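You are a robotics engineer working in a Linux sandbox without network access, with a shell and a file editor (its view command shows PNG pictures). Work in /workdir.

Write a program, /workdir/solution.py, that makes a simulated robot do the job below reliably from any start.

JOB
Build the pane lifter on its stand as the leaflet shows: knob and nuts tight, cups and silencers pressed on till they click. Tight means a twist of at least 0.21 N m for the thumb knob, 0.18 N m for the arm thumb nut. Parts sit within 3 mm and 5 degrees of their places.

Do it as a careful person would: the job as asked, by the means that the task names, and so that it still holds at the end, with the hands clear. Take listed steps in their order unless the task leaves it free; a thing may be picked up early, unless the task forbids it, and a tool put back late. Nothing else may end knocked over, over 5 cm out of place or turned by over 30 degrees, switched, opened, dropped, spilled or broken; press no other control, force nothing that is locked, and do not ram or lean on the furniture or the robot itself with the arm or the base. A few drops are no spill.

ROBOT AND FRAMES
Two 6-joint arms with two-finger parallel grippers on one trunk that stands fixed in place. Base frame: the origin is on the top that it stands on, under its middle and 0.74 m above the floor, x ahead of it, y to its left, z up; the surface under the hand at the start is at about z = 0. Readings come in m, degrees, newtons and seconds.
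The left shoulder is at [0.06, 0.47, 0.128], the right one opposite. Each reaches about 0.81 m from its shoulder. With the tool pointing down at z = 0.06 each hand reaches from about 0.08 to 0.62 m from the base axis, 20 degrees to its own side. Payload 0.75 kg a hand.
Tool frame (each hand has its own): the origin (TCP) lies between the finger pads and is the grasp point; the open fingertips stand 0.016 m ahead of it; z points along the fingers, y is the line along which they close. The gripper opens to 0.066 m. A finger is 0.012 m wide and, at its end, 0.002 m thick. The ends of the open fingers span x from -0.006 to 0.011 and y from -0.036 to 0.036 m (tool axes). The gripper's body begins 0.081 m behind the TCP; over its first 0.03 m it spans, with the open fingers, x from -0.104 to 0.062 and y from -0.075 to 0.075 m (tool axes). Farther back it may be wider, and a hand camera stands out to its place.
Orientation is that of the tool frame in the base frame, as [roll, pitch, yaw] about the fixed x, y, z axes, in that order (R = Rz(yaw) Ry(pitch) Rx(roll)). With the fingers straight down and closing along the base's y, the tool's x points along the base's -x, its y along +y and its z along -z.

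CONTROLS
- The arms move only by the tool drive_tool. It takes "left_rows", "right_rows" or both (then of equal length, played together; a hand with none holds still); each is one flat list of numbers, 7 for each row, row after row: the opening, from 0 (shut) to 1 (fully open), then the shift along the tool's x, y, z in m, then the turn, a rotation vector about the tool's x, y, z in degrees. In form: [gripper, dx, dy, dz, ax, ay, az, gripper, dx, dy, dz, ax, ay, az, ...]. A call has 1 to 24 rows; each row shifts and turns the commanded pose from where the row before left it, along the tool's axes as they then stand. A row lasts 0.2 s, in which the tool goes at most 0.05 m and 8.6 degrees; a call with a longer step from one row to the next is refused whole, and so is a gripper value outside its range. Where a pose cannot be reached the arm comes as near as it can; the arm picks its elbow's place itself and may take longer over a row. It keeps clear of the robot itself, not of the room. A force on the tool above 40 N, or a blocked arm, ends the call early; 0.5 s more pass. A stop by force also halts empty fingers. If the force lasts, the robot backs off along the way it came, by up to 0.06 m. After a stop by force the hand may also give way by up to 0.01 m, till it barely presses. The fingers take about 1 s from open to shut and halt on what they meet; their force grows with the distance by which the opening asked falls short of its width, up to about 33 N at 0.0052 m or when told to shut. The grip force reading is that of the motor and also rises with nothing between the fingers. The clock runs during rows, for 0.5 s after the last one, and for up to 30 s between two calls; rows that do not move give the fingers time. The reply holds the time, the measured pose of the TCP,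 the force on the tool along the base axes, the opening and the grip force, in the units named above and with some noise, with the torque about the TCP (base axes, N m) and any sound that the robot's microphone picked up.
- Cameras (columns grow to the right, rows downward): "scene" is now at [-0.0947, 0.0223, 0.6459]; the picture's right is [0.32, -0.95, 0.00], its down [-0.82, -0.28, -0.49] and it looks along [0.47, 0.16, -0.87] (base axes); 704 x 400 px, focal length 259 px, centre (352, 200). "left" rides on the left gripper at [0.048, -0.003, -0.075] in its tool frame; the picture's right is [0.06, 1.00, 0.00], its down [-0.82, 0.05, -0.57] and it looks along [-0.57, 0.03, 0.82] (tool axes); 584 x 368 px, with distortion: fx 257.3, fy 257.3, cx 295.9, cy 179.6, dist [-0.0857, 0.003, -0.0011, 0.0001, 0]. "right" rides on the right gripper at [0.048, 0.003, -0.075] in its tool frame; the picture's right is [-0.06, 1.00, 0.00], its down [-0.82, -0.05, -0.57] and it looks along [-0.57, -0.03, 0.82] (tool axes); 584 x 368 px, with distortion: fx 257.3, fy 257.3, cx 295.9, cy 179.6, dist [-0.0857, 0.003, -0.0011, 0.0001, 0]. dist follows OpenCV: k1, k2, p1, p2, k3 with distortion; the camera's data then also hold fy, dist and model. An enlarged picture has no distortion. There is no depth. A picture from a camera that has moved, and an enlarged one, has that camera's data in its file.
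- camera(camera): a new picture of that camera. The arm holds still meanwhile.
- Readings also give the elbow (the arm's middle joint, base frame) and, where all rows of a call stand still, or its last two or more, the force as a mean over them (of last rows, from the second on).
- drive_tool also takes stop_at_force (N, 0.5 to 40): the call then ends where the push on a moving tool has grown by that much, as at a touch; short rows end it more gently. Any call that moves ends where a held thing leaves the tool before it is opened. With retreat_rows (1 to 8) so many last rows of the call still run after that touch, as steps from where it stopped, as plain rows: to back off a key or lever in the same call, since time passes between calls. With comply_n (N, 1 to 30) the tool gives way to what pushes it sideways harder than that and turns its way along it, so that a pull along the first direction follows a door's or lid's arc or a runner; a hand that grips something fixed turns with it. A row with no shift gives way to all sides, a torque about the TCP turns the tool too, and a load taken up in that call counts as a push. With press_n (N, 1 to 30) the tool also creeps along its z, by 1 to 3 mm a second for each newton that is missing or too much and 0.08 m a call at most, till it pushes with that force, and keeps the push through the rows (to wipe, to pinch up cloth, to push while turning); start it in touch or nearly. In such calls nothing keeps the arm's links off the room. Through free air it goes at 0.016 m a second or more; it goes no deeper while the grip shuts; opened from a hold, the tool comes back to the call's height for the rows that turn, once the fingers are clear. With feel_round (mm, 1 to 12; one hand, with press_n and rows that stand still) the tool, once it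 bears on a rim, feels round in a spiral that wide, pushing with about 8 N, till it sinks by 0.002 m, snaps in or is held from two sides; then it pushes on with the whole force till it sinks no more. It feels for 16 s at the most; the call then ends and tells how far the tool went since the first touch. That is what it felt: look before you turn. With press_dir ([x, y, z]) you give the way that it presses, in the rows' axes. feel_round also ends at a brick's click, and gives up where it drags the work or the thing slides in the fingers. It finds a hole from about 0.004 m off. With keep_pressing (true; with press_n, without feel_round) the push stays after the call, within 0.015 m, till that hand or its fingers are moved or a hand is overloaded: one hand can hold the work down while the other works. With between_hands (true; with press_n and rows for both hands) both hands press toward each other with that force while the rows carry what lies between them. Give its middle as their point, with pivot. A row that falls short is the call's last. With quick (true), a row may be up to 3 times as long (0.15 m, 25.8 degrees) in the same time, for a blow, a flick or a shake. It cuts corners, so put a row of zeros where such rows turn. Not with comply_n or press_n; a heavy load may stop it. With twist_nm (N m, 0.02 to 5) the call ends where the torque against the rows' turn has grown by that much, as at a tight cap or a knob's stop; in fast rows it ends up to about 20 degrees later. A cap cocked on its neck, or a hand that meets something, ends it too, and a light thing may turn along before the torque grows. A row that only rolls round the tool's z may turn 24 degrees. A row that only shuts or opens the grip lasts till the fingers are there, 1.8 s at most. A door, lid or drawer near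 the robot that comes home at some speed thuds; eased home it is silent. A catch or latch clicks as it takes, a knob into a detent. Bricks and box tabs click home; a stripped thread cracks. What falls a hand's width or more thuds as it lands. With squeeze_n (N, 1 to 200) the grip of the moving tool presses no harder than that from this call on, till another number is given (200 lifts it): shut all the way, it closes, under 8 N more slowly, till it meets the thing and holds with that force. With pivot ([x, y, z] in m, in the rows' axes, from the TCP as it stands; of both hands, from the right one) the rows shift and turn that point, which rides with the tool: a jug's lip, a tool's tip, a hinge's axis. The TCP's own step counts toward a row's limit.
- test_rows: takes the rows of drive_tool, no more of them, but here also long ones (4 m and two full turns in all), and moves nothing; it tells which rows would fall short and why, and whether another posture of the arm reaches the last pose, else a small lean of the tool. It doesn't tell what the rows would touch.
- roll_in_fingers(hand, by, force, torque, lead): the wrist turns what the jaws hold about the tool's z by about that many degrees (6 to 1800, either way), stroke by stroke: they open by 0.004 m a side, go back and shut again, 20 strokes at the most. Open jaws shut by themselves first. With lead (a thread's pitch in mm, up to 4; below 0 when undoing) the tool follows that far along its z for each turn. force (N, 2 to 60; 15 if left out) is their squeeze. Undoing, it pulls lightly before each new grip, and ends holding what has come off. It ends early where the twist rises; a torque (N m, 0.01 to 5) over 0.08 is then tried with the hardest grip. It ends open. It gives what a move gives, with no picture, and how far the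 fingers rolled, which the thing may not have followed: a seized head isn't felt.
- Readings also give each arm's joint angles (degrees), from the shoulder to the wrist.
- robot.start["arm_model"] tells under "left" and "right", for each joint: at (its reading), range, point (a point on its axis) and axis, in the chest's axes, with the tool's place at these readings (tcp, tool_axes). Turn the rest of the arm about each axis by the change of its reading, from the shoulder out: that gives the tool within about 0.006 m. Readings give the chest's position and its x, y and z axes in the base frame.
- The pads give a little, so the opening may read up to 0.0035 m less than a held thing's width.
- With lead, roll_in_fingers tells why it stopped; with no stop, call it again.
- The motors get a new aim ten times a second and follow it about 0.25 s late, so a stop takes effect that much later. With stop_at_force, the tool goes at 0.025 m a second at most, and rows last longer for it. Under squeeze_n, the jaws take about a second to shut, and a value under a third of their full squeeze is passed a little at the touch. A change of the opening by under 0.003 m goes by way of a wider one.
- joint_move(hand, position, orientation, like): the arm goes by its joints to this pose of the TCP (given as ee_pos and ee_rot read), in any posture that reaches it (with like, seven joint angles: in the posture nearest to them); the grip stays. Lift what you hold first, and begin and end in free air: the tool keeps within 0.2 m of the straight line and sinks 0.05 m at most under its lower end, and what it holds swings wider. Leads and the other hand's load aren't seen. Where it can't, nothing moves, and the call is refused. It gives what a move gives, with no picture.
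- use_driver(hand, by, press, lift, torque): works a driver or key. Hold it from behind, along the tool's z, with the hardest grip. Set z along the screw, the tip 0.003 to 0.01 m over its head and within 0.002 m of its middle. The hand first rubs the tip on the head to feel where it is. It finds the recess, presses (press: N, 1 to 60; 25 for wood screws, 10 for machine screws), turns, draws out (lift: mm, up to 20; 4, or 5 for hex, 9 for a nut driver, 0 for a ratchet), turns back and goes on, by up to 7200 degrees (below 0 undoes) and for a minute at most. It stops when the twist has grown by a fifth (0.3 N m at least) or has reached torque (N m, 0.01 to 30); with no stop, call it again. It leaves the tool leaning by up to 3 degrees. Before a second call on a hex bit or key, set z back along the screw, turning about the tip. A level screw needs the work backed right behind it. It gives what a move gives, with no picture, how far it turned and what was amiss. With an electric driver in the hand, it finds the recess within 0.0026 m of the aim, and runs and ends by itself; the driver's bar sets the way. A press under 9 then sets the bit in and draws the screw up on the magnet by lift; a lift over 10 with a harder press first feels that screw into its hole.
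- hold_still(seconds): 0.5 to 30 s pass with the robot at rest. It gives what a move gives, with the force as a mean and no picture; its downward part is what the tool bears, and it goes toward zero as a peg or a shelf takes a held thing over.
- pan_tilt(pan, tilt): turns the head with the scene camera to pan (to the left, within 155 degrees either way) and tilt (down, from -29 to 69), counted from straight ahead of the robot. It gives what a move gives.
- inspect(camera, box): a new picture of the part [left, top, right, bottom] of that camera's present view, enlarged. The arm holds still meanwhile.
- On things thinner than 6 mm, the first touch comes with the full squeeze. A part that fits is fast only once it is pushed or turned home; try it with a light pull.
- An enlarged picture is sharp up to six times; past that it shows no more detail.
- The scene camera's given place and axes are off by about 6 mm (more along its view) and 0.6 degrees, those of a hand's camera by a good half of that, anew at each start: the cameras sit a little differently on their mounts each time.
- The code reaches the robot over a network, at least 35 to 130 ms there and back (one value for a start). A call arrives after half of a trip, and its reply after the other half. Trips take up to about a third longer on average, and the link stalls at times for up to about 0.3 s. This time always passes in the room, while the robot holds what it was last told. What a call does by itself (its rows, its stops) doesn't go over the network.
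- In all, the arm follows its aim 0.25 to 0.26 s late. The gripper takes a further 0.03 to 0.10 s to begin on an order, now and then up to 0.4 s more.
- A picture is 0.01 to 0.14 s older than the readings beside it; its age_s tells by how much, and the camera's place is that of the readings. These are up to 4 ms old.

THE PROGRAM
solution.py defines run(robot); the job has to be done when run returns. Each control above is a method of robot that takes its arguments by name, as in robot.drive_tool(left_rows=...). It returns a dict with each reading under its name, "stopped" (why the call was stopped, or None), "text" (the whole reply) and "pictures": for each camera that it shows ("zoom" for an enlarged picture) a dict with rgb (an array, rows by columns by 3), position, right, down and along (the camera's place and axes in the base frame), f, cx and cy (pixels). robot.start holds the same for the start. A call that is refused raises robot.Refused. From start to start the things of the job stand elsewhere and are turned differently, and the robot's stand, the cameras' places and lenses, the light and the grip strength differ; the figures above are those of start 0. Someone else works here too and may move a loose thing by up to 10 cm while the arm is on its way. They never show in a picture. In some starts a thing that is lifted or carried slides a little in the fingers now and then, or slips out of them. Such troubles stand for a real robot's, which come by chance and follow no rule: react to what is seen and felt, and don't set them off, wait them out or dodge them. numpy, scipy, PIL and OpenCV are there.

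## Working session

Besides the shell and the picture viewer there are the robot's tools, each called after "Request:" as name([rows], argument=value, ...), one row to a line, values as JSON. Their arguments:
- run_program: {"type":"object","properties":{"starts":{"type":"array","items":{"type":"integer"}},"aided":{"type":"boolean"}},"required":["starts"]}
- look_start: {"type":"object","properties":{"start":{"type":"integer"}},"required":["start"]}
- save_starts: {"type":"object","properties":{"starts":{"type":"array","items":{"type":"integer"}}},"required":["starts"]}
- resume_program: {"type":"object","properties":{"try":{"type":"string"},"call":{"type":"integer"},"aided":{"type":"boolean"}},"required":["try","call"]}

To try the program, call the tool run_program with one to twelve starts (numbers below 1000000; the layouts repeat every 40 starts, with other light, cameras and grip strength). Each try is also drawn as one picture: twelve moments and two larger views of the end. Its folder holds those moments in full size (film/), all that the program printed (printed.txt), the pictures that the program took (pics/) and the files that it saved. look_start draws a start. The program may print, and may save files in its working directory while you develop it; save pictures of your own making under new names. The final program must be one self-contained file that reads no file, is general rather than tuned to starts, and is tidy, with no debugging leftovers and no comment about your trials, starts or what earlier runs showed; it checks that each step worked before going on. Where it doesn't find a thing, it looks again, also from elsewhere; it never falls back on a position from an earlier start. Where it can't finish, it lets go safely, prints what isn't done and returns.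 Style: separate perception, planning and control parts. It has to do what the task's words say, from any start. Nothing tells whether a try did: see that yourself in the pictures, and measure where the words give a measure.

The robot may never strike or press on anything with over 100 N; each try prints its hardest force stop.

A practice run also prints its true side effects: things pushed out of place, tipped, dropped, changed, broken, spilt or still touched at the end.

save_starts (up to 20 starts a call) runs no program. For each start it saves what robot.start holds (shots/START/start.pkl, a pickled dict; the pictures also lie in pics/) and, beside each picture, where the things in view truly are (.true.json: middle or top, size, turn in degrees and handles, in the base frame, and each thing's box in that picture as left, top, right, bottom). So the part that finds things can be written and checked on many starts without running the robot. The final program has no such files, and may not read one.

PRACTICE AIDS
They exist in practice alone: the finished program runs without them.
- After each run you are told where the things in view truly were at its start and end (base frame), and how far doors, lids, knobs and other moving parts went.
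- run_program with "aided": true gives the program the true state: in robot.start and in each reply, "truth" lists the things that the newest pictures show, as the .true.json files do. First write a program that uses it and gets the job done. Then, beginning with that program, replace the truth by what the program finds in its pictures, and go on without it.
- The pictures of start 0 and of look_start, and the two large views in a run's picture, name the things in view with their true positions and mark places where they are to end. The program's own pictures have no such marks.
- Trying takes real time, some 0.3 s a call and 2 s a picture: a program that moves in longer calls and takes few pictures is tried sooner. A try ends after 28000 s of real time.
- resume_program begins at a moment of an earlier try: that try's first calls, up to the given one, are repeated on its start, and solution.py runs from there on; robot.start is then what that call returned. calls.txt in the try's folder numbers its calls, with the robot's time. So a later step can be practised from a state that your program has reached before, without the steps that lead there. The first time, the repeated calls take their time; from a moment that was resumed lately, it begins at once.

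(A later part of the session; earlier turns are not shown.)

Request:
run_program(starts=[55,49,48,122,123,128,131,137,124,130,135,139])

```text
start 55: the program ran to its end; ended at 1347 s after 907 calls; force stops 0; side effects: none; picture: runs/040_start55/film.png
truly, at the start (base frame, m): main beam middle [0.21, 0.298, 0.018], turned 110.0 degrees; vacuum ejector middle [0.442, 0.498, 0.011], turned 96.0 degrees; cross arm middle [0.656, 0.46, 0.025], turned 33.0 degrees; buffer sleeve middle [0.552, 0.058, 0.012], turned 78.0 degrees; buffer sleeve middle [0.165, 0.025, 0.012], turned 75.0 degrees; cross arm middle [0.455, 0.354, 0.025], turned -51.0 degrees; buffer sleeve middle [0.239, -0.087, 0.012], turned -107.0 degrees; buffer sleeve middle [0.484, -0.046, 0.012], turned 130.0 degrees; thumb knob middle [0.467, -0.131, 0.01], turned 30.0 degrees; arm thumb nut middle [0.601, -0.348, 0.008], turned 140.0 degrees; exhaust silencer middle [0.328, -0.25, 0.016], turned 134.0 degrees; bellows suction cup middle [0.299, -0.023, 0.016], turned -3.0 degrees; bellows suction cup middle [0.16, -0.095, 0.016], turned 63.0 degrees; arm thumb nut middle [0.369, -0.083, 0.008], turned 28.0 degrees; exhaust silencer middle [0.232, -0.266, 0.016], turned -49.0 degrees; bellows suction cup middle [0.15, -0.282, 0.016], turned 140.0 degrees
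truly, at the end (base frame, m): main beam middle [0.41, 0.081, 0.068], turned -90.0 degrees; vacuum ejector middle [0.409, 0.08, 0.073], turned 90.0 degrees; cross arm middle [0.41, -0.017, 0.087], turned 90.0 degrees; buffer sleeve middle [0.35, -0.018, 0.09], turned 175.0 degrees; buffer sleeve middle [0.468, 0.178, 0.09], turned 73.0 degrees; cross arm middle [0.408, 0.178, 0.087], turned 90.0 degrees; buffer sleeve middle [0.348, 0.177, 0.09], turned 14.0 degrees; buffer sleeve middle [0.47, -0.016, 0.09], turned 127.0 degrees; thumb knob middle [0.41, 0.08, 0.093], turned 24.0 degrees; arm thumb nut middle [0.409, 0.178, 0.082], turned 60.0 degrees; exhaust silencer middle [0.409, 0.121, 0.091], turned 44.0 degrees; bellows suction cup middle [0.348, 0.177, 0.118], turned 177.0 degrees; bellows suction cup middle [0.468, 0.178, 0.118], turned -56.0 degrees; arm thumb nut middle [0.41, -0.016, 0.082], turned 132.0 degrees; exhaust silencer middle [0.409, 0.039, 0.091], turned 178.0 degrees; bellows suction cup middle [0.35, -0.017, 0.118], turned -15.0 degrees
350s c237 Setback: the left arm was stopped: stopped in row 1 (left hand): the held thing left the tool; the commanded p
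1347s c907 The pane lifter is built.
cpu 162 mem 180

start 49: the program ran to its end; ended at 1493 s after 971 calls; force stops 0; side effects: none; picture: runs/040_start49/film.png
truly, at the start (base frame, m): main beam middle [0.251, 0.384, 0.018], turned -6.0 degrees; vacuum ejector middle [0.501, 0.47, 0.011], turned -25.0 degrees; cross arm middle [0.423, 0.275, 0.025], turned 84.0 degrees; buffer sleeve middle [0.232, -0.163, 0.012], turned -71.0 degrees; buffer sleeve middle [0.204, 0.072, 0.012], turned -43.0 degrees; cross arm middle [0.342, 0.548, 0.025], turned 75.0 degrees; buffer sleeve middle [0.359, -0.184, 0.012], turned 160.0 degrees; buffer sleeve middle [0.263, 0.02, 0.012], turned 122.0 degrees; thumb knob middle [0.463, 0.162, 0.01], turned 6.0 degrees; arm thumb nut middle [0.403, -0.095, 0.008], turned 164.0 degrees; exhaust silencer middle [0.312, -0.183, 0.016], turned 99.0 degrees; bellows suction cup middle [0.253, 0.235, 0.016], turned -162.0 degrees; bellows suction cup middle [0.578, -0.292, 0.016], turned 170.0 degrees; arm thumb nut middle [0.28, -0.25, 0.008], turned 41.0 degrees; exhaust silencer middle [0.436, -0.019, 0.016], turned -93.0 degrees; bellows suction cup middle [0.613, -0.144, 0.016], turned -121.0 degrees
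truly, at the end (base frame, m): main beam middle [0.36, 0.129, 0.068], turned -90.0 degrees; vacuum ejector middle [0.36, 0.129, 0.073], turned 90.0 degrees; cross arm middle [0.36, 0.032, 0.087], turned -90.0 degrees; buffer sleeve middle [0.42, 0.032, 0.09], turned -98.0 degrees; buffer sleeve middle [0.42, 0.227, 0.09], turned -41.0 degrees; cross arm middle [0.359, 0.227, 0.087], turned -90.0 degrees; buffer sleeve middle [0.3, 0.032, 0.09], turned -23.0 degrees; buffer sleeve middle [0.3, 0.226, 0.09], turned -74.0 degrees; thumb knob middle [0.36, 0.13, 0.093], turned 85.0 degrees; arm thumb nut middle [0.36, 0.032, 0.082], turned -100.0 degrees; exhaust silencer middle [0.36, 0.17, 0.091], turned 145.0 degrees; bellows suction cup middle [0.299, 0.226, 0.118], turned 35.0 degrees; bellows suction cup middle [0.42, 0.032, 0.118], turned -53.0 degrees; arm thumb nut middle [0.36, 0.226, 0.082], turned -45.0 degrees; exhaust silencer middle [0.36, 0.088, 0.091], turned -81.0 degrees; bellows suction cup middle [0.3, 0.032, 0.118], turned -138.0 degrees
892s c564 Setback: the left arm was stopped: stopped in row 1 (left hand): the held thing left the tool; the commanded p
1493s c971 The pane lifter is built.
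cpu 188 mem 177

start 48: the program ran to its end; ended at 1497 s after 985 calls; force stops 0; side effects: none; picture: runs/040_start48/film.png
truly, at the start (base frame, m): main beam middle [0.093, 0.277, 0.018], turned -118.0 degrees; vacuum ejector middle [0.415, 0.234, 0.011], turned -170.0 degrees; cross arm middle [0.2, 0.075, 0.025], turned 19.0 degrees; buffer sleeve middle [0.194, -0.056, 0.012], turned -117.0 degrees; buffer sleeve middle [0.309, -0.073, 0.012], turned 126.0 degrees; cross arm middle [0.322, 0.405, 0.025], turned 53.0 degrees; buffer sleeve middle [0.39, -0.392, 0.012], turned 23.0 degrees; buffer sleeve middle [0.414, -0.179, 0.012], turned 144.0 degrees; thumb knob middle [0.364, -0.219, 0.01], turned 19.0 degrees; arm thumb nut middle [0.426, 0.165, 0.008], turned -55.0 degrees; exhaust silencer middle [0.165, -0.183, 0.016], turned -37.0 degrees; bellows suction cup middle [0.308, 0.253, 0.016], turned 137.0 degrees; bellows suction cup middle [0.333, -0.014, 0.016], turned 14.0 degrees; arm thumb nut middle [0.307, -0.294, 0.008], turned -130.0 degrees; exhaust silencer middle [0.426, -0.29, 0.008], turned -89.0 degrees; bellows suction cup middle [0.123, -0.325, 0.016], turned 122.0 degrees
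truly, at the end (base frame, m): main beam middle [0.31, 0.081, 0.068], turned -90.0 degrees; vacuum ejector middle [0.309, 0.081, 0.073], turned 90.0 degrees; cross arm middle [0.309, -0.017, 0.087], turned 90.0 degrees; buffer sleeve middle [0.368, 0.178, 0.09], turned -111.0 degrees; buffer sleeve middle [0.248, -0.017, 0.09], turned -145.0 degrees; cross arm middle [0.309, 0.178, 0.087], turned -90.0 degrees; buffer sleeve middle [0.248, 0.178, 0.09], turned -132.0 degrees; buffer sleeve middle [0.369, -0.017, 0.09], turned 84.0 degrees; thumb knob middle [0.31, 0.08, 0.093], turned -173.0 degrees; arm thumb nut middle [0.31, 0.178, 0.082], turned -134.0 degrees; exhaust silencer middle [0.31, 0.122, 0.091], turned -55.0 degrees; bellows suction cup middle [0.369, 0.178, 0.118], turned -117.0 degrees; bellows suction cup middle [0.249, 0.178, 0.118], turned 104.0 degrees; arm thumb nut middle [0.309, -0.016, 0.082], turned 57.0 degrees; exhaust silencer middle [0.309, 0.04, 0.091], turned -143.0 degrees; bellows suction cup middle [0.369, -0.017, 0.118], turned 31.0 degrees
1497s c985 The pane lifter is built.
cpu 192 mem 183

start 122: the program ran to its end; ended at 312 s after 189 calls; force stops 0; side effects: none; picture: runs/040_start122/film.png
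truly, at the start (base frame, m): main beam middle [0.115, 0.253, 0.018], turned 177.0 degrees; vacuum ejector middle [0.441, 0.345, 0.011], turned -64.0 degrees; cross arm middle [0.389, 0.488, 0.025], turned -95.0 degrees; buffer sleeve middle [0.329, -0.034, 0.012], turned 180.0 degrees; buffer sleeve middle [0.201, 0.174, 0.012], turned -13.0 degrees; cross arm middle [0.27, 0.511, 0.025], turned -7.0 degrees; buffer sleeve middle [0.113, -0.2, 0.012], turned 32.0 degrees; buffer sleeve middle [0.437, -0.125, 0.012], turned 139.0 degrees; thumb knob middle [0.568, -0.278, 0.01], turned 122.0 degrees; arm thumb nut middle [0.258, -0.302, 0.008], turned 95.0 degrees; exhaust silencer middle [0.492, -0.308, 0.016], turned -19.0 degrees; bellows suction cup middle [0.449, 0.224, 0.016], turned 66.0 degrees; bellows suction cup middle [0.237, -0.001, 0.016], turned -163.0 degrees; arm thumb nut middle [0.486, -0.017, 0.008], turned 39.0 degrees; exhaust silencer middle [0.36, -0.087, 0.016], turned -65.0 degrees; bellows suction cup middle [0.408, 0.002, 0.016], turned 146.0 degrees
truly, at the end (base frame, m): main beam middle [0.361, 0.13, 0.068], turned 90.0 degrees; vacuum ejector middle [0.076, 0.19, 0.011], turned -150.0 degrees; cross arm middle [0.389, 0.488, 0.025], turned -95.0 degrees; buffer sleeve middle [0.328, -0.035, 0.012], turned -175.0 degrees; buffer sleeve middle [0.201, 0.174, 0.012], turned -13.0 degrees; cross arm middle [0.27, 0.511, 0.025], turned -7.0 degrees; buffer sleeve middle [0.113, -0.2, 0.012], turned 32.0 degrees; buffer sleeve middle [0.437, -0.125, 0.012], turned 139.0 degrees; thumb knob middle [0.568, -0.278, 0.01], turned 122.0 degrees; arm thumb nut middle [0.258, -0.302, 0.008], turned 95.0 degrees; exhaust silencer middle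 [0.492, -0.308, 0.016], turned -19.0 degrees; bellows suction cup middle [0.32, 0.361, 0.016], turned -115.0 degrees; bellows suction cup middle [0.237, -0.001, 0.016], turned -163.0 degrees; arm thumb nut middle [0.486, -0.017, 0.008], turned 39.0 degrees; exhaust silencer middle [0.36, -0.087, 0.016], turned -65.0 degrees; bellows suction cup middle [0.344, -0.015, 0.014], turned 96.0 degrees
293s c180 No view from there: the left arm has no clear route
293s c180 Stopping: the left arm has no clear route
312s c189 Not done: ejector, thumb knob, left cross arm, right cross arm, left thumb nut, right thumb nut, left silencer
cpu 68 mem 163

start 123: the program ran to its end; ended at 1967 s after 1328 calls; force stops 0; side effects: none; picture: runs/040_start123/film.png
truly, at the start (base frame, m): main beam middle [0.155, 0.277, 0.018], turned 90.0 degrees; vacuum ejector middle [0.294, 0.438, 0.011], turned -82.0 degrees; cross arm middle [0.543, 0.257, 0.025], turned 151.0 degrees; buffer sleeve middle [0.375, -0.042, 0.012], turned -106.0 degrees; buffer sleeve middle [0.327, -0.244, 0.012], turned -83.0 degrees; cross arm middle [0.371, 0.292, 0.025], turned -67.0 degrees; buffer sleeve middle [0.579, -0.238, 0.012], turned -52.0 degrees; buffer sleeve middle [0.637, -0.298, 0.012], turned 157.0 degrees; thumb knob middle [0.398, -0.179, 0.01], turned -55.0 degrees; arm thumb nut middle [0.512, -0.022, 0.008], turned -35.0 degrees; exhaust silencer middle [0.263, -0.055, 0.016], turned -50.0 degrees; bellows suction cup middle [0.413, 0.202, 0.016], turned -68.0 degrees; bellows suction cup middle [0.392, -0.328, 0.016], turned -179.0 degrees; arm thumb nut middle [0.533, 0.058, 0.008], turned 97.0 degrees; exhaust silencer middle [0.427, -0.261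, 0.016], turned 49.0 degrees; bellows suction cup middle [0.182, 0.017, 0.016], turned -127.0 degrees
truly, at the end (base frame, m): main beam middle [0.409, 0.081, 0.068], turned 90.0 degrees; vacuum ejector middle [0.41, 0.081, 0.073], turned -90.0 degrees; cross arm middle [0.409, 0.178, 0.087], turned 91.0 degrees; buffer sleeve middle [0.348, 0.177, 0.09], turned -16.0 degrees; buffer sleeve middle [0.469, 0.179, 0.09], turned 171.0 degrees; cross arm middle [0.409, -0.016, 0.087], turned 90.0 degrees; buffer sleeve middle [0.469, -0.017, 0.09], turned 126.0 degrees; buffer sleeve middle [0.108, -0.038, 0.009], turned -10.0 degrees; thumb knob middle [0.41, 0.08, 0.093], turned 120.0 degrees; arm thumb nut middle [0.409, -0.016, 0.082], turned 161.0 degrees; exhaust silencer middle [0.41, 0.122, 0.091], turned -96.0 degrees; bellows suction cup middle [0.24, 0.219, 0.016], turned 105.0 degrees; bellows suction cup middle [0.392, -0.328, 0.016], turned -179.0 degrees; arm thumb nut middle [0.409, 0.178, 0.082], turned 59.0 degrees; exhaust silencer middle [0.41, 0.04, 0.091], turned 68.0 degrees; bellows suction cup middle [0.141, 0.197, 0.016], turned 49.0 degrees
1961s c1327 Stopping: the near right sleeve would not go on
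1967s c1328 Not done: near right sleeve, far left cup, near left cup, far right cup, near right cup
cpu 352 mem 172

start 128: the program ran to its end; ended at 1576 s after 950 calls; force stops 0; side effects: none; picture: runs/040_start128/film.png
truly, at the start (base frame, m): main beam middle [0.093, 0.277, 0.018], turned -118.0 degrees; vacuum ejector middle [0.415, 0.234, 0.011], turned -170.0 degrees; cross arm middle [0.2, 0.075, 0.025], turned 19.0 degrees; buffer sleeve middle [0.194, -0.056, 0.012], turned -117.0 degrees; buffer sleeve middle [0.309, -0.073, 0.012], turned 126.0 degrees; cross arm middle [0.322, 0.405, 0.025], turned 53.0 degrees; buffer sleeve middle [0.39, -0.392, 0.012], turned 23.0 degrees; buffer sleeve middle [0.414, -0.179, 0.012], turned 144.0 degrees; thumb knob middle [0.364, -0.219, 0.01], turned 19.0 degrees; arm thumb nut middle [0.426, 0.165, 0.008], turned -55.0 degrees; exhaust silencer middle [0.165, -0.183, 0.016], turned -37.0 degrees; bellows suction cup middle [0.308, 0.253, 0.016], turned 137.0 degrees; bellows suction cup middle [0.333, -0.014, 0.016], turned 14.0 degrees; arm thumb nut middle [0.307, -0.294, 0.008], turned -130.0 degrees; exhaust silencer middle [0.426, -0.29, 0.008], turned -89.0 degrees; bellows suction cup middle [0.123, -0.325, 0.016], turned 122.0 degrees
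truly, at the end (base frame, m): main beam middle [0.31, 0.081, 0.068], turned -90.0 degrees; vacuum ejector middle [0.31, 0.08, 0.073], turned -90.0 degrees; cross arm middle [0.309, -0.016, 0.087], turned 90.0 degrees; buffer sleeve middle [0.194, -0.056, 0.012], turned -117.0 degrees; buffer sleeve middle [0.309, -0.073, 0.012], turned 126.0 degrees; cross arm middle [0.309, 0.178, 0.087], turned -90.0 degrees; buffer sleeve middle [0.39, -0.392, 0.012], turned 23.0 degrees; buffer sleeve middle [0.414, -0.179, 0.012], turned 144.0 degrees; thumb knob middle [0.31, 0.08, 0.093], turned 61.0 degrees; arm thumb nut middle [0.262, -0.179, 0.012], turned -1.0 degrees; exhaust silencer middle [0.165, -0.183, 0.016], turned -37.0 degrees; bellows suction cup middle [0.308, 0.253, 0.016], turned 137.0 degrees; bellows suction cup middle [0.082, -0.185, 0.016], turned -74.0 degrees; arm thumb nut middle [0.31, 0.178, 0.082], turned -24.0 degrees; exhaust silencer middle [0.426, -0.29, 0.008], turned -89.0 degrees; bellows suction cup middle [0.123, -0.325, 0.016], turned 122.0 degrees
1569s c948 Stopping: no part was found for the right thumb nut
1576s c950 Not done: right thumb nut, left silencer, right silencer, far left sleeve, near left sleeve, far right sleeve,
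cpu 315 mem 176

start 131: the program ran to its end; ended at 1744 s after 1107 calls; force stops 0; side effects: none; picture: runs/040_start131/film.png
truly, at the start (base frame, m): main beam middle [0.139, -0.007, 0.018], turned -64.0 degrees; vacuum ejector middle [0.247, 0.466, 0.011], turned -107.0 degrees; cross arm middle [0.393, 0.2, 0.025], turned 103.0 degrees; buffer sleeve middle [0.263, -0.154, 0.012], turned -117.0 degrees; buffer sleeve middle [0.413, -0.343, 0.012], turned -59.0 degrees; cross arm middle [0.187, 0.313, 0.025], turned 67.0 degrees; buffer sleeve middle [0.066, -0.297, 0.012], turned 164.0 degrees; buffer sleeve middle [0.276, -0.24, 0.012], turned 116.0 degrees; thumb knob middle [0.432, -0.26, 0.01], turned -10.0 degrees; arm thumb nut middle [0.372, 0.059, 0.008], turned 47.0 degrees; exhaust silencer middle [0.368, -0.027, 0.016], turned -30.0 degrees; bellows suction cup middle [0.246, -0.327, 0.016], turned 74.0 degrees; bellows suction cup middle [0.224, -0.469, 0.016], turned 79.0 degrees; arm thumb nut middle [0.182, -0.17, 0.008], turned -77.0 degrees; exhaust silencer middle [0.13, -0.3, 0.016], turned -45.0 degrees; bellows suction cup middle [0.346, -0.129, 0.016], turned 4.0 degrees
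truly, at the end (base frame, m): main beam middle [0.26, 0.03, 0.068], turned 90.0 degrees; vacuum ejector middle [0.26, 0.03, 0.073], turned 90.0 degrees; cross arm middle [0.259, 0.127, 0.087], turned -89.0 degrees; buffer sleeve middle [0.2, -0.066, 0.09], turned -63.0 degrees; buffer sleeve middle [0.319, 0.128, 0.09], turned -162.0 degrees; cross arm middle [0.26, -0.067, 0.087], turned -90.0 degrees; buffer sleeve middle [0.199, 0.126, 0.09], turned -4.0 degrees; buffer sleeve middle [0.32, -0.067, 0.09], turned -174.0 degrees; thumb knob middle [0.26, 0.03, 0.093], turned -166.0 degrees; arm thumb nut middle [0.26, 0.127, 0.082], turned 33.0 degrees; exhaust silencer middle [0.26, 0.071, 0.091], turned -120.0 degrees; bellows suction cup middle [0.32, -0.067, 0.118], turned 75.0 degrees; bellows suction cup middle [0.319, 0.128, 0.118], turned -28.0 degrees; arm thumb nut middle [0.261, -0.067, 0.082], turned 134.0 degrees; exhaust silencer middle [0.261, -0.011, 0.091], turned 63.0 degrees; bellows suction cup middle [0.2, -0.067, 0.118], turned -72.0 degrees
1744s c1107 The pane lifter is built.
cpu 318 mem 179

start 137: the program ran to its end; ended at 1956 s after 1261 calls; force stops 0; side effects: none; picture: runs/040_start137/film.png
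truly, at the start (base frame, m): main beam middle [0.144, 0.262, 0.018], turned -86.0 degrees; vacuum ejector middle [0.241, 0.346, 0.011], turned 96.0 degrees; cross arm middle [0.398, 0.239, 0.025], turned 130.0 degrees; buffer sleeve middle [0.436, -0.122, 0.012], turned -114.0 degrees; buffer sleeve middle [0.425, -0.335, 0.012], turned 74.0 degrees; cross arm middle [0.42, 0.384, 0.025], turned -33.0 degrees; buffer sleeve middle [0.282, -0.123, 0.012], turned -96.0 degrees; buffer sleeve middle [0.232, -0.061, 0.012], turned -19.0 degrees; thumb knob middle [0.155, 0.079, 0.01], turned -130.0 degrees; arm thumb nut middle [0.178, -0.217, 0.008], turned 107.0 degrees; exhaust silencer middle [0.304, -0.041, 0.016], turned 101.0 degrees; bellows suction cup middle [0.227, 0.223, 0.016], turned 23.0 degrees; bellows suction cup middle [0.225, -0.006, 0.016], turned -145.0 degrees; arm thumb nut middle [0.354, -0.141, 0.008], turned 161.0 degrees; exhaust silencer middle [0.096, -0.153, 0.016], turned 33.0 degrees; bellows suction cup middle [0.43, -0.267, 0.016], turned 30.0 degrees
truly, at the end (base frame, m): main beam middle [0.31, 0.08, 0.068], turned -90.0 degrees; vacuum ejector middle [0.31, 0.08, 0.073], turned 90.0 degrees; cross arm middle [0.311, 0.176, 0.087], turned 90.0 degrees; buffer sleeve middle [0.25, 0.177, 0.09], turned 3.0 degrees; cross arm middle [0.311, -0.018, 0.087], turned 90.0 degrees; buffer sleeve middle [0.37, 0.176, 0.09], turned -169.0 degrees; buffer sleeve middle [0.371, -0.017, 0.09], turned 82.0 degrees; thumb knob middle [0.31, 0.08, 0.093], turned -46.0 degrees; arm thumb nut middle [0.31, -0.017, 0.082], turned -136.0 degrees; exhaust silencer middle [0.31, 0.039, 0.091], turned 149.0 degrees; bellows suction cup middle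 [0.227, 0.223, 0.016], turned 23.0 degrees; bellows suction cup middle [0.309, -0.156, 0.016], turned 32.0 degrees; arm thumb nut middle [0.31, 0.177, 0.082], turned 93.0 degrees; exhaust silencer middle [0.31, 0.121, 0.091], turned 63.0 degrees; bellows suction cup middle [0.43, -0.267, 0.016], turned 30.0 degrees; bellows suction cup middle [0.351, -0.08, 0.016], turned -90.0 degrees
1950s c1259 Stopping: no part was found for the near right sleeve
1956s c1261 Not done: near right sleeve, far left cup, near left cup, far right cup, near right cup
cpu 280 mem 177

start 124: the program ran to its end; ended at 2358 s after 1649 calls; force stops 0; side effects: none; picture: runs/040_start124/film.png
truly, at the start (base frame, m): main beam middle [0.152, 0.116, 0.018], turned 60.0 degrees; vacuum ejector middle [0.363, 0.454, 0.011], turned 151.0 degrees; cross arm middle [0.364, 0.175, 0.025], turned -175.0 degrees; buffer sleeve middle [0.156, -0.074, 0.012], turned -79.0 degrees; buffer sleeve middle [0.054, -0.341, 0.012], turned -40.0 degrees; cross arm middle [0.196, 0.314, 0.025], turned 156.0 degrees; buffer sleeve middle [0.2, -0.199, 0.012], turned -35.0 degrees; buffer sleeve middle [0.362, -0.242, 0.012], turned -103.0 degrees; thumb knob middle [0.328, -0.325, 0.01], turned 119.0 degrees; arm thumb nut middle [0.254, -0.306, 0.008], turned -32.0 degrees; exhaust silencer middle [0.206, -0.284, 0.016], turned -129.0 degrees; bellows suction cup middle [0.122, -0.182, 0.016], turned -129.0 degrees; bellows suction cup middle [0.189, -0.405, 0.016], turned -107.0 degrees; arm thumb nut middle [0.135, -0.286, 0.008], turned -24.0 degrees; exhaust silencer middle [0.381, -0.048, 0.016], turned -32.0 degrees; bellows suction cup middle [0.448, -0.446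, 0.016], turned -28.0 degrees
truly, at the end (base frame, m): main beam middle [0.26, -0.02, 0.068], turned -90.0 degrees; vacuum ejector middle [0.26, -0.02, 0.073], turned -90.0 degrees; cross arm middle [0.26, -0.117, 0.087], turned 90.0 degrees; buffer sleeve middle [0.156, -0.074, 0.012], turned -79.0 degrees; buffer sleeve middle [0.054, -0.341, 0.012], turned -40.0 degrees; cross arm middle [0.259, 0.077, 0.087], turned 90.0 degrees; buffer sleeve middle [0.2, -0.199, 0.012], turned -35.0 degrees; buffer sleeve middle [0.362, -0.242, 0.012], turned -103.0 degrees; thumb knob middle [0.26, -0.02, 0.093], turned 154.0 degrees; arm thumb nut middle [0.284, -0.327, 0.011], turned 7.0 degrees; exhaust silencer middle [0.206, -0.284, 0.016], turned -129.0 degrees; bellows suction cup middle [0.122, -0.182, 0.016], turned -129.0 degrees; bellows suction cup middle [0.189, -0.405, 0.016], turned -107.0 degrees; arm thumb nut middle [0.259, 0.077, 0.082], turned -56.0 degrees; exhaust silencer middle [0.381, -0.048, 0.016], turned -32.0 degrees; bellows suction cup middle [0.448, -0.446, 0.016], turned -28.0 degrees
2355s c1649 Stopping: the right thumb nut would not go on
2355s c1649 Not done: right thumb nut, left silencer, right silencer, far left sleeve, near left sleeve, far right sleeve,
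cpu 662 mem 181

start 130: the program ran to its end; ended at 773 s after 562 calls; force stops 0; side effects: none; picture: runs/040_start130/film.png
truly, at the start (base frame, m): main beam middle [0.146, 0.302, 0.018], turned 61.0 degrees; vacuum ejector middle [0.516, 0.414, 0.011], turned 136.0 degrees; cross arm middle [0.487, 0.062, 0.025], turned -30.0 degrees; buffer sleeve middle [0.139, -0.024, 0.012], turned -174.0 degrees; buffer sleeve middle [0.416, -0.078, 0.012], turned -35.0 degrees; cross arm middle [0.445, 0.254, 0.025], turned 110.0 degrees; buffer sleeve middle [0.141, -0.077, 0.012], turned 41.0 degrees; buffer sleeve middle [0.217, -0.111, 0.012], turned -13.0 degrees; thumb knob middle [0.549, -0.432, 0.01], turned -110.0 degrees; arm thumb nut middle [0.293, -0.353, 0.008], turned 5.0 degrees; exhaust silencer middle [0.331, -0.098, 0.016], turned 45.0 degrees; bellows suction cup middle [0.352, -0.321, 0.016], turned -155.0 degrees; bellows suction cup middle [0.255, 0.055, 0.016], turned 2.0 degrees; arm thumb nut middle [0.447, -0.201, 0.008], turned 34.0 degrees; exhaust silencer middle [0.413, -0.147, 0.016], turned 113.0 degrees; bellows suction cup middle [0.56, -0.347, 0.016], turned -148.0 degrees
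truly, at the end (base frame, m): main beam middle [0.36, 0.031, 0.068], turned 90.0 degrees; vacuum ejector middle [0.359, 0.031, 0.073], turned 90.0 degrees; cross arm middle [0.359, 0.128, 0.087], turned -90.0 degrees; buffer sleeve middle [0.139, -0.024, 0.012], turned -174.0 degrees; buffer sleeve middle [0.221, -0.235, 0.012], turned 145.0 degrees; cross arm middle [0.361, 0.118, 0.012], turned 88.0 degrees; buffer sleeve middle [0.141, -0.077, 0.012], turned 41.0 degrees; buffer sleeve middle [0.217, -0.111, 0.012], turned -13.0 degrees; thumb knob middle [0.36, 0.03, 0.093], turned -148.0 degrees; arm thumb nut middle [0.293, -0.353, 0.008], turned 5.0 degrees; exhaust silencer middle [0.331, -0.098, 0.016], turned 45.0 degrees; bellows suction cup middle [0.352, -0.321, 0.016], turned -155.0 degrees; bellows suction cup middle [0.142, -0.198, 0.016], turned -17.0 degrees; arm thumb nut middle [0.447, -0.201, 0.008], turned 34.0 degrees; exhaust silencer middle [0.413, -0.147, 0.016], turned 113.0 degrees; bellows suction cup middle [0.56, -0.347, 0.016], turned -148.0 degrees
769s c561 Stopping: the right cross arm would not go on
773s c562 Not done: right cross arm, left thumb nut, right thumb nut, left silencer, right silencer, far left sleeve, ne
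cpu 153 mem 172

start 135: the program ran to its end; ended at 1607 s after 1126 calls; force stops 0; side effects: none; picture: runs/040_start135/film.png
truly, at the start (base frame, m): main beam middle [0.21, 0.298, 0.018], turned 110.0 degrees; vacuum ejector middle [0.442, 0.498, 0.011], turned 96.0 degrees; cross arm middle [0.656, 0.46, 0.025], turned 33.0 degrees; buffer sleeve middle [0.552, 0.058, 0.012], turned 78.0 degrees; buffer sleeve middle [0.165, 0.025, 0.012], turned 75.0 degrees; cross arm middle [0.455, 0.354, 0.025], turned -51.0 degrees; buffer sleeve middle [0.239, -0.087, 0.012], turned -107.0 degrees; buffer sleeve middle [0.484, -0.046, 0.012], turned 130.0 degrees; thumb knob middle [0.467, -0.131, 0.01], turned 30.0 degrees; arm thumb nut middle [0.601, -0.348, 0.008], turned 140.0 degrees; exhaust silencer middle [0.328, -0.25, 0.016], turned 134.0 degrees; bellows suction cup middle [0.299, -0.023, 0.016], turned -3.0 degrees; bellows suction cup middle [0.16, -0.095, 0.016], turned 63.0 degrees; arm thumb nut middle [0.369, -0.083, 0.008], turned 28.0 degrees; exhaust silencer middle [0.232, -0.266, 0.016], turned -49.0 degrees; bellows suction cup middle [0.15, -0.282, 0.016], turned 140.0 degrees
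truly, at the end (base frame, m): main beam middle [0.41, 0.08, 0.068], turned -90.0 degrees; vacuum ejector middle [0.409, 0.081, 0.073], turned 90.0 degrees; cross arm middle [0.409, -0.017, 0.087], turned 90.0 degrees; buffer sleeve middle [0.35, 0.177, 0.09], turned -176.0 degrees; buffer sleeve middle [0.47, 0.177, 0.09], turned 76.0 degrees; cross arm middle [0.41, 0.177, 0.087], turned 90.0 degrees; buffer sleeve middle [0.349, -0.017, 0.09], turned -21.0 degrees; buffer sleeve middle [0.469, -0.017, 0.09], turned 128.0 degrees; thumb knob middle [0.41, 0.08, 0.093], turned 43.0 degrees; arm thumb nut middle [0.41, -0.017, 0.082], turned -85.0 degrees; exhaust silencer middle [0.409, 0.122, 0.091], turned 42.0 degrees; bellows suction cup middle [0.47, 0.177, 0.118], turned -3.0 degrees; bellows suction cup middle [0.35, 0.177, 0.118], turned 125.0 degrees; arm thumb nut middle [0.409, 0.177, 0.082], turned -23.0 degrees; exhaust silencer middle [0.41, 0.04, 0.091], turned -154.0 degrees; bellows suction cup middle [0.349, -0.017, 0.118], turned -9.0 degrees
1607s c1126 The pane lifter is built.
cpu 176 mem 162

start 139: the program ran to its end; ended at 721 s after 459 calls; force stops 0; side effects: none; picture: runs/040_start139/film.png
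truly, at the start (base frame, m): main beam middle [0.204, 0.19, 0.018], turned -104.0 degrees; vacuum ejector middle [0.452, 0.369, 0.011], turned 47.0 degrees; cross arm middle [0.51, 0.081, 0.025], turned 31.0 degrees; buffer sleeve middle [0.227, -0.017, 0.012], turned -57.0 degrees; buffer sleeve middle [0.507, -0.433, 0.012], turned -43.0 degrees; cross arm middle [0.409, 0.24, 0.025], turned 98.0 degrees; buffer sleeve middle [0.446, -0.17, 0.012], turned 90.0 degrees; buffer sleeve middle [0.46, -0.044, 0.012], turned 103.0 degrees; thumb knob middle [0.289, -0.133, 0.01], turned 135.0 degrees; arm thumb nut middle [0.537, -0.065, 0.008], turned -166.0 degrees; exhaust silencer middle [0.314, -0.226, 0.016], turned 26.0 degrees; bellows suction cup middle [0.497, -0.305, 0.016], turned -14.0 degrees; bellows suction cup middle [0.313, -0.325, 0.016], turned 17.0 degrees; arm thumb nut middle [0.49, -0.139, 0.008], turned -142.0 degrees; exhaust silencer middle [0.37, -0.194, 0.016], turned 159.0 degrees; bellows suction cup middle [0.428, -0.256, 0.016], turned -89.0 degrees
truly, at the end (base frame, m): 
714s c457 Stopping: no part was found for the thumb knob
721s c459 Not done: thumb knob, left cross arm, right cross arm, left thumb nut, right thumb nut, left silencer, right s
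cpu 119 mem 165
```

```bash
cd /workdir; ls; ls runs | tail -20; wc -l parts/*.py; cat dev/ev; cat dev/lg
```

```text
build.py
dev
parts
parts_037
parts_038
parts_039
parts_040
pics
runs
shots
solution.py
src
start0
039_start137
039_start41
039_start44
039_start46
039_start49
039_start52
039_start55
039_start58
040_start122
040_start123
040_start124
040_start128
040_start130
040_start131
040_start135
040_start137
040_start139
040_start48
040_start49
040_start55
   276 parts/a_geom.py
   261 parts/b_models.py
   387 parts/c_vision.py
   402 parts/d_world.py
   486 parts/e_plan.py
   151 parts/f_control.py
   512 parts/g_job.py
  2475 total
#!/bin/bash
# ev RUN_START FROM [TO]
grep -E "PICK|PUT|MOUNT|##|DONE|INJECT|forget| add|refind|MEND|HEARD (p|t)" /workdir/runs/$1/log.txt | awk -v a=$2 -v b=${3:-99999} '{c=substr($2,2)+0} c>=a&&c<=b' | cut -d' ' -f2- | sed -E 's/ +cpu [0-9]+//; s/silencer/sil/g; s/thumb //g; s/suction //; s/Setback: //; s/ +/ /g; s/\.[0-9]*( |\])/\1/g' | cut -c1-90 | paste -sd';' 
#!/bin/bash
# lg RUN_START A B [width]
awk -v a=$2 -v b=$3 '{c=substr($2,2)+0} c>=a&&c<=b' /workdir/runs/$1/log.txt | grep -v " TRUE \| look s" | cut -d' ' -f2- | cut -c1-${4:-130}
```

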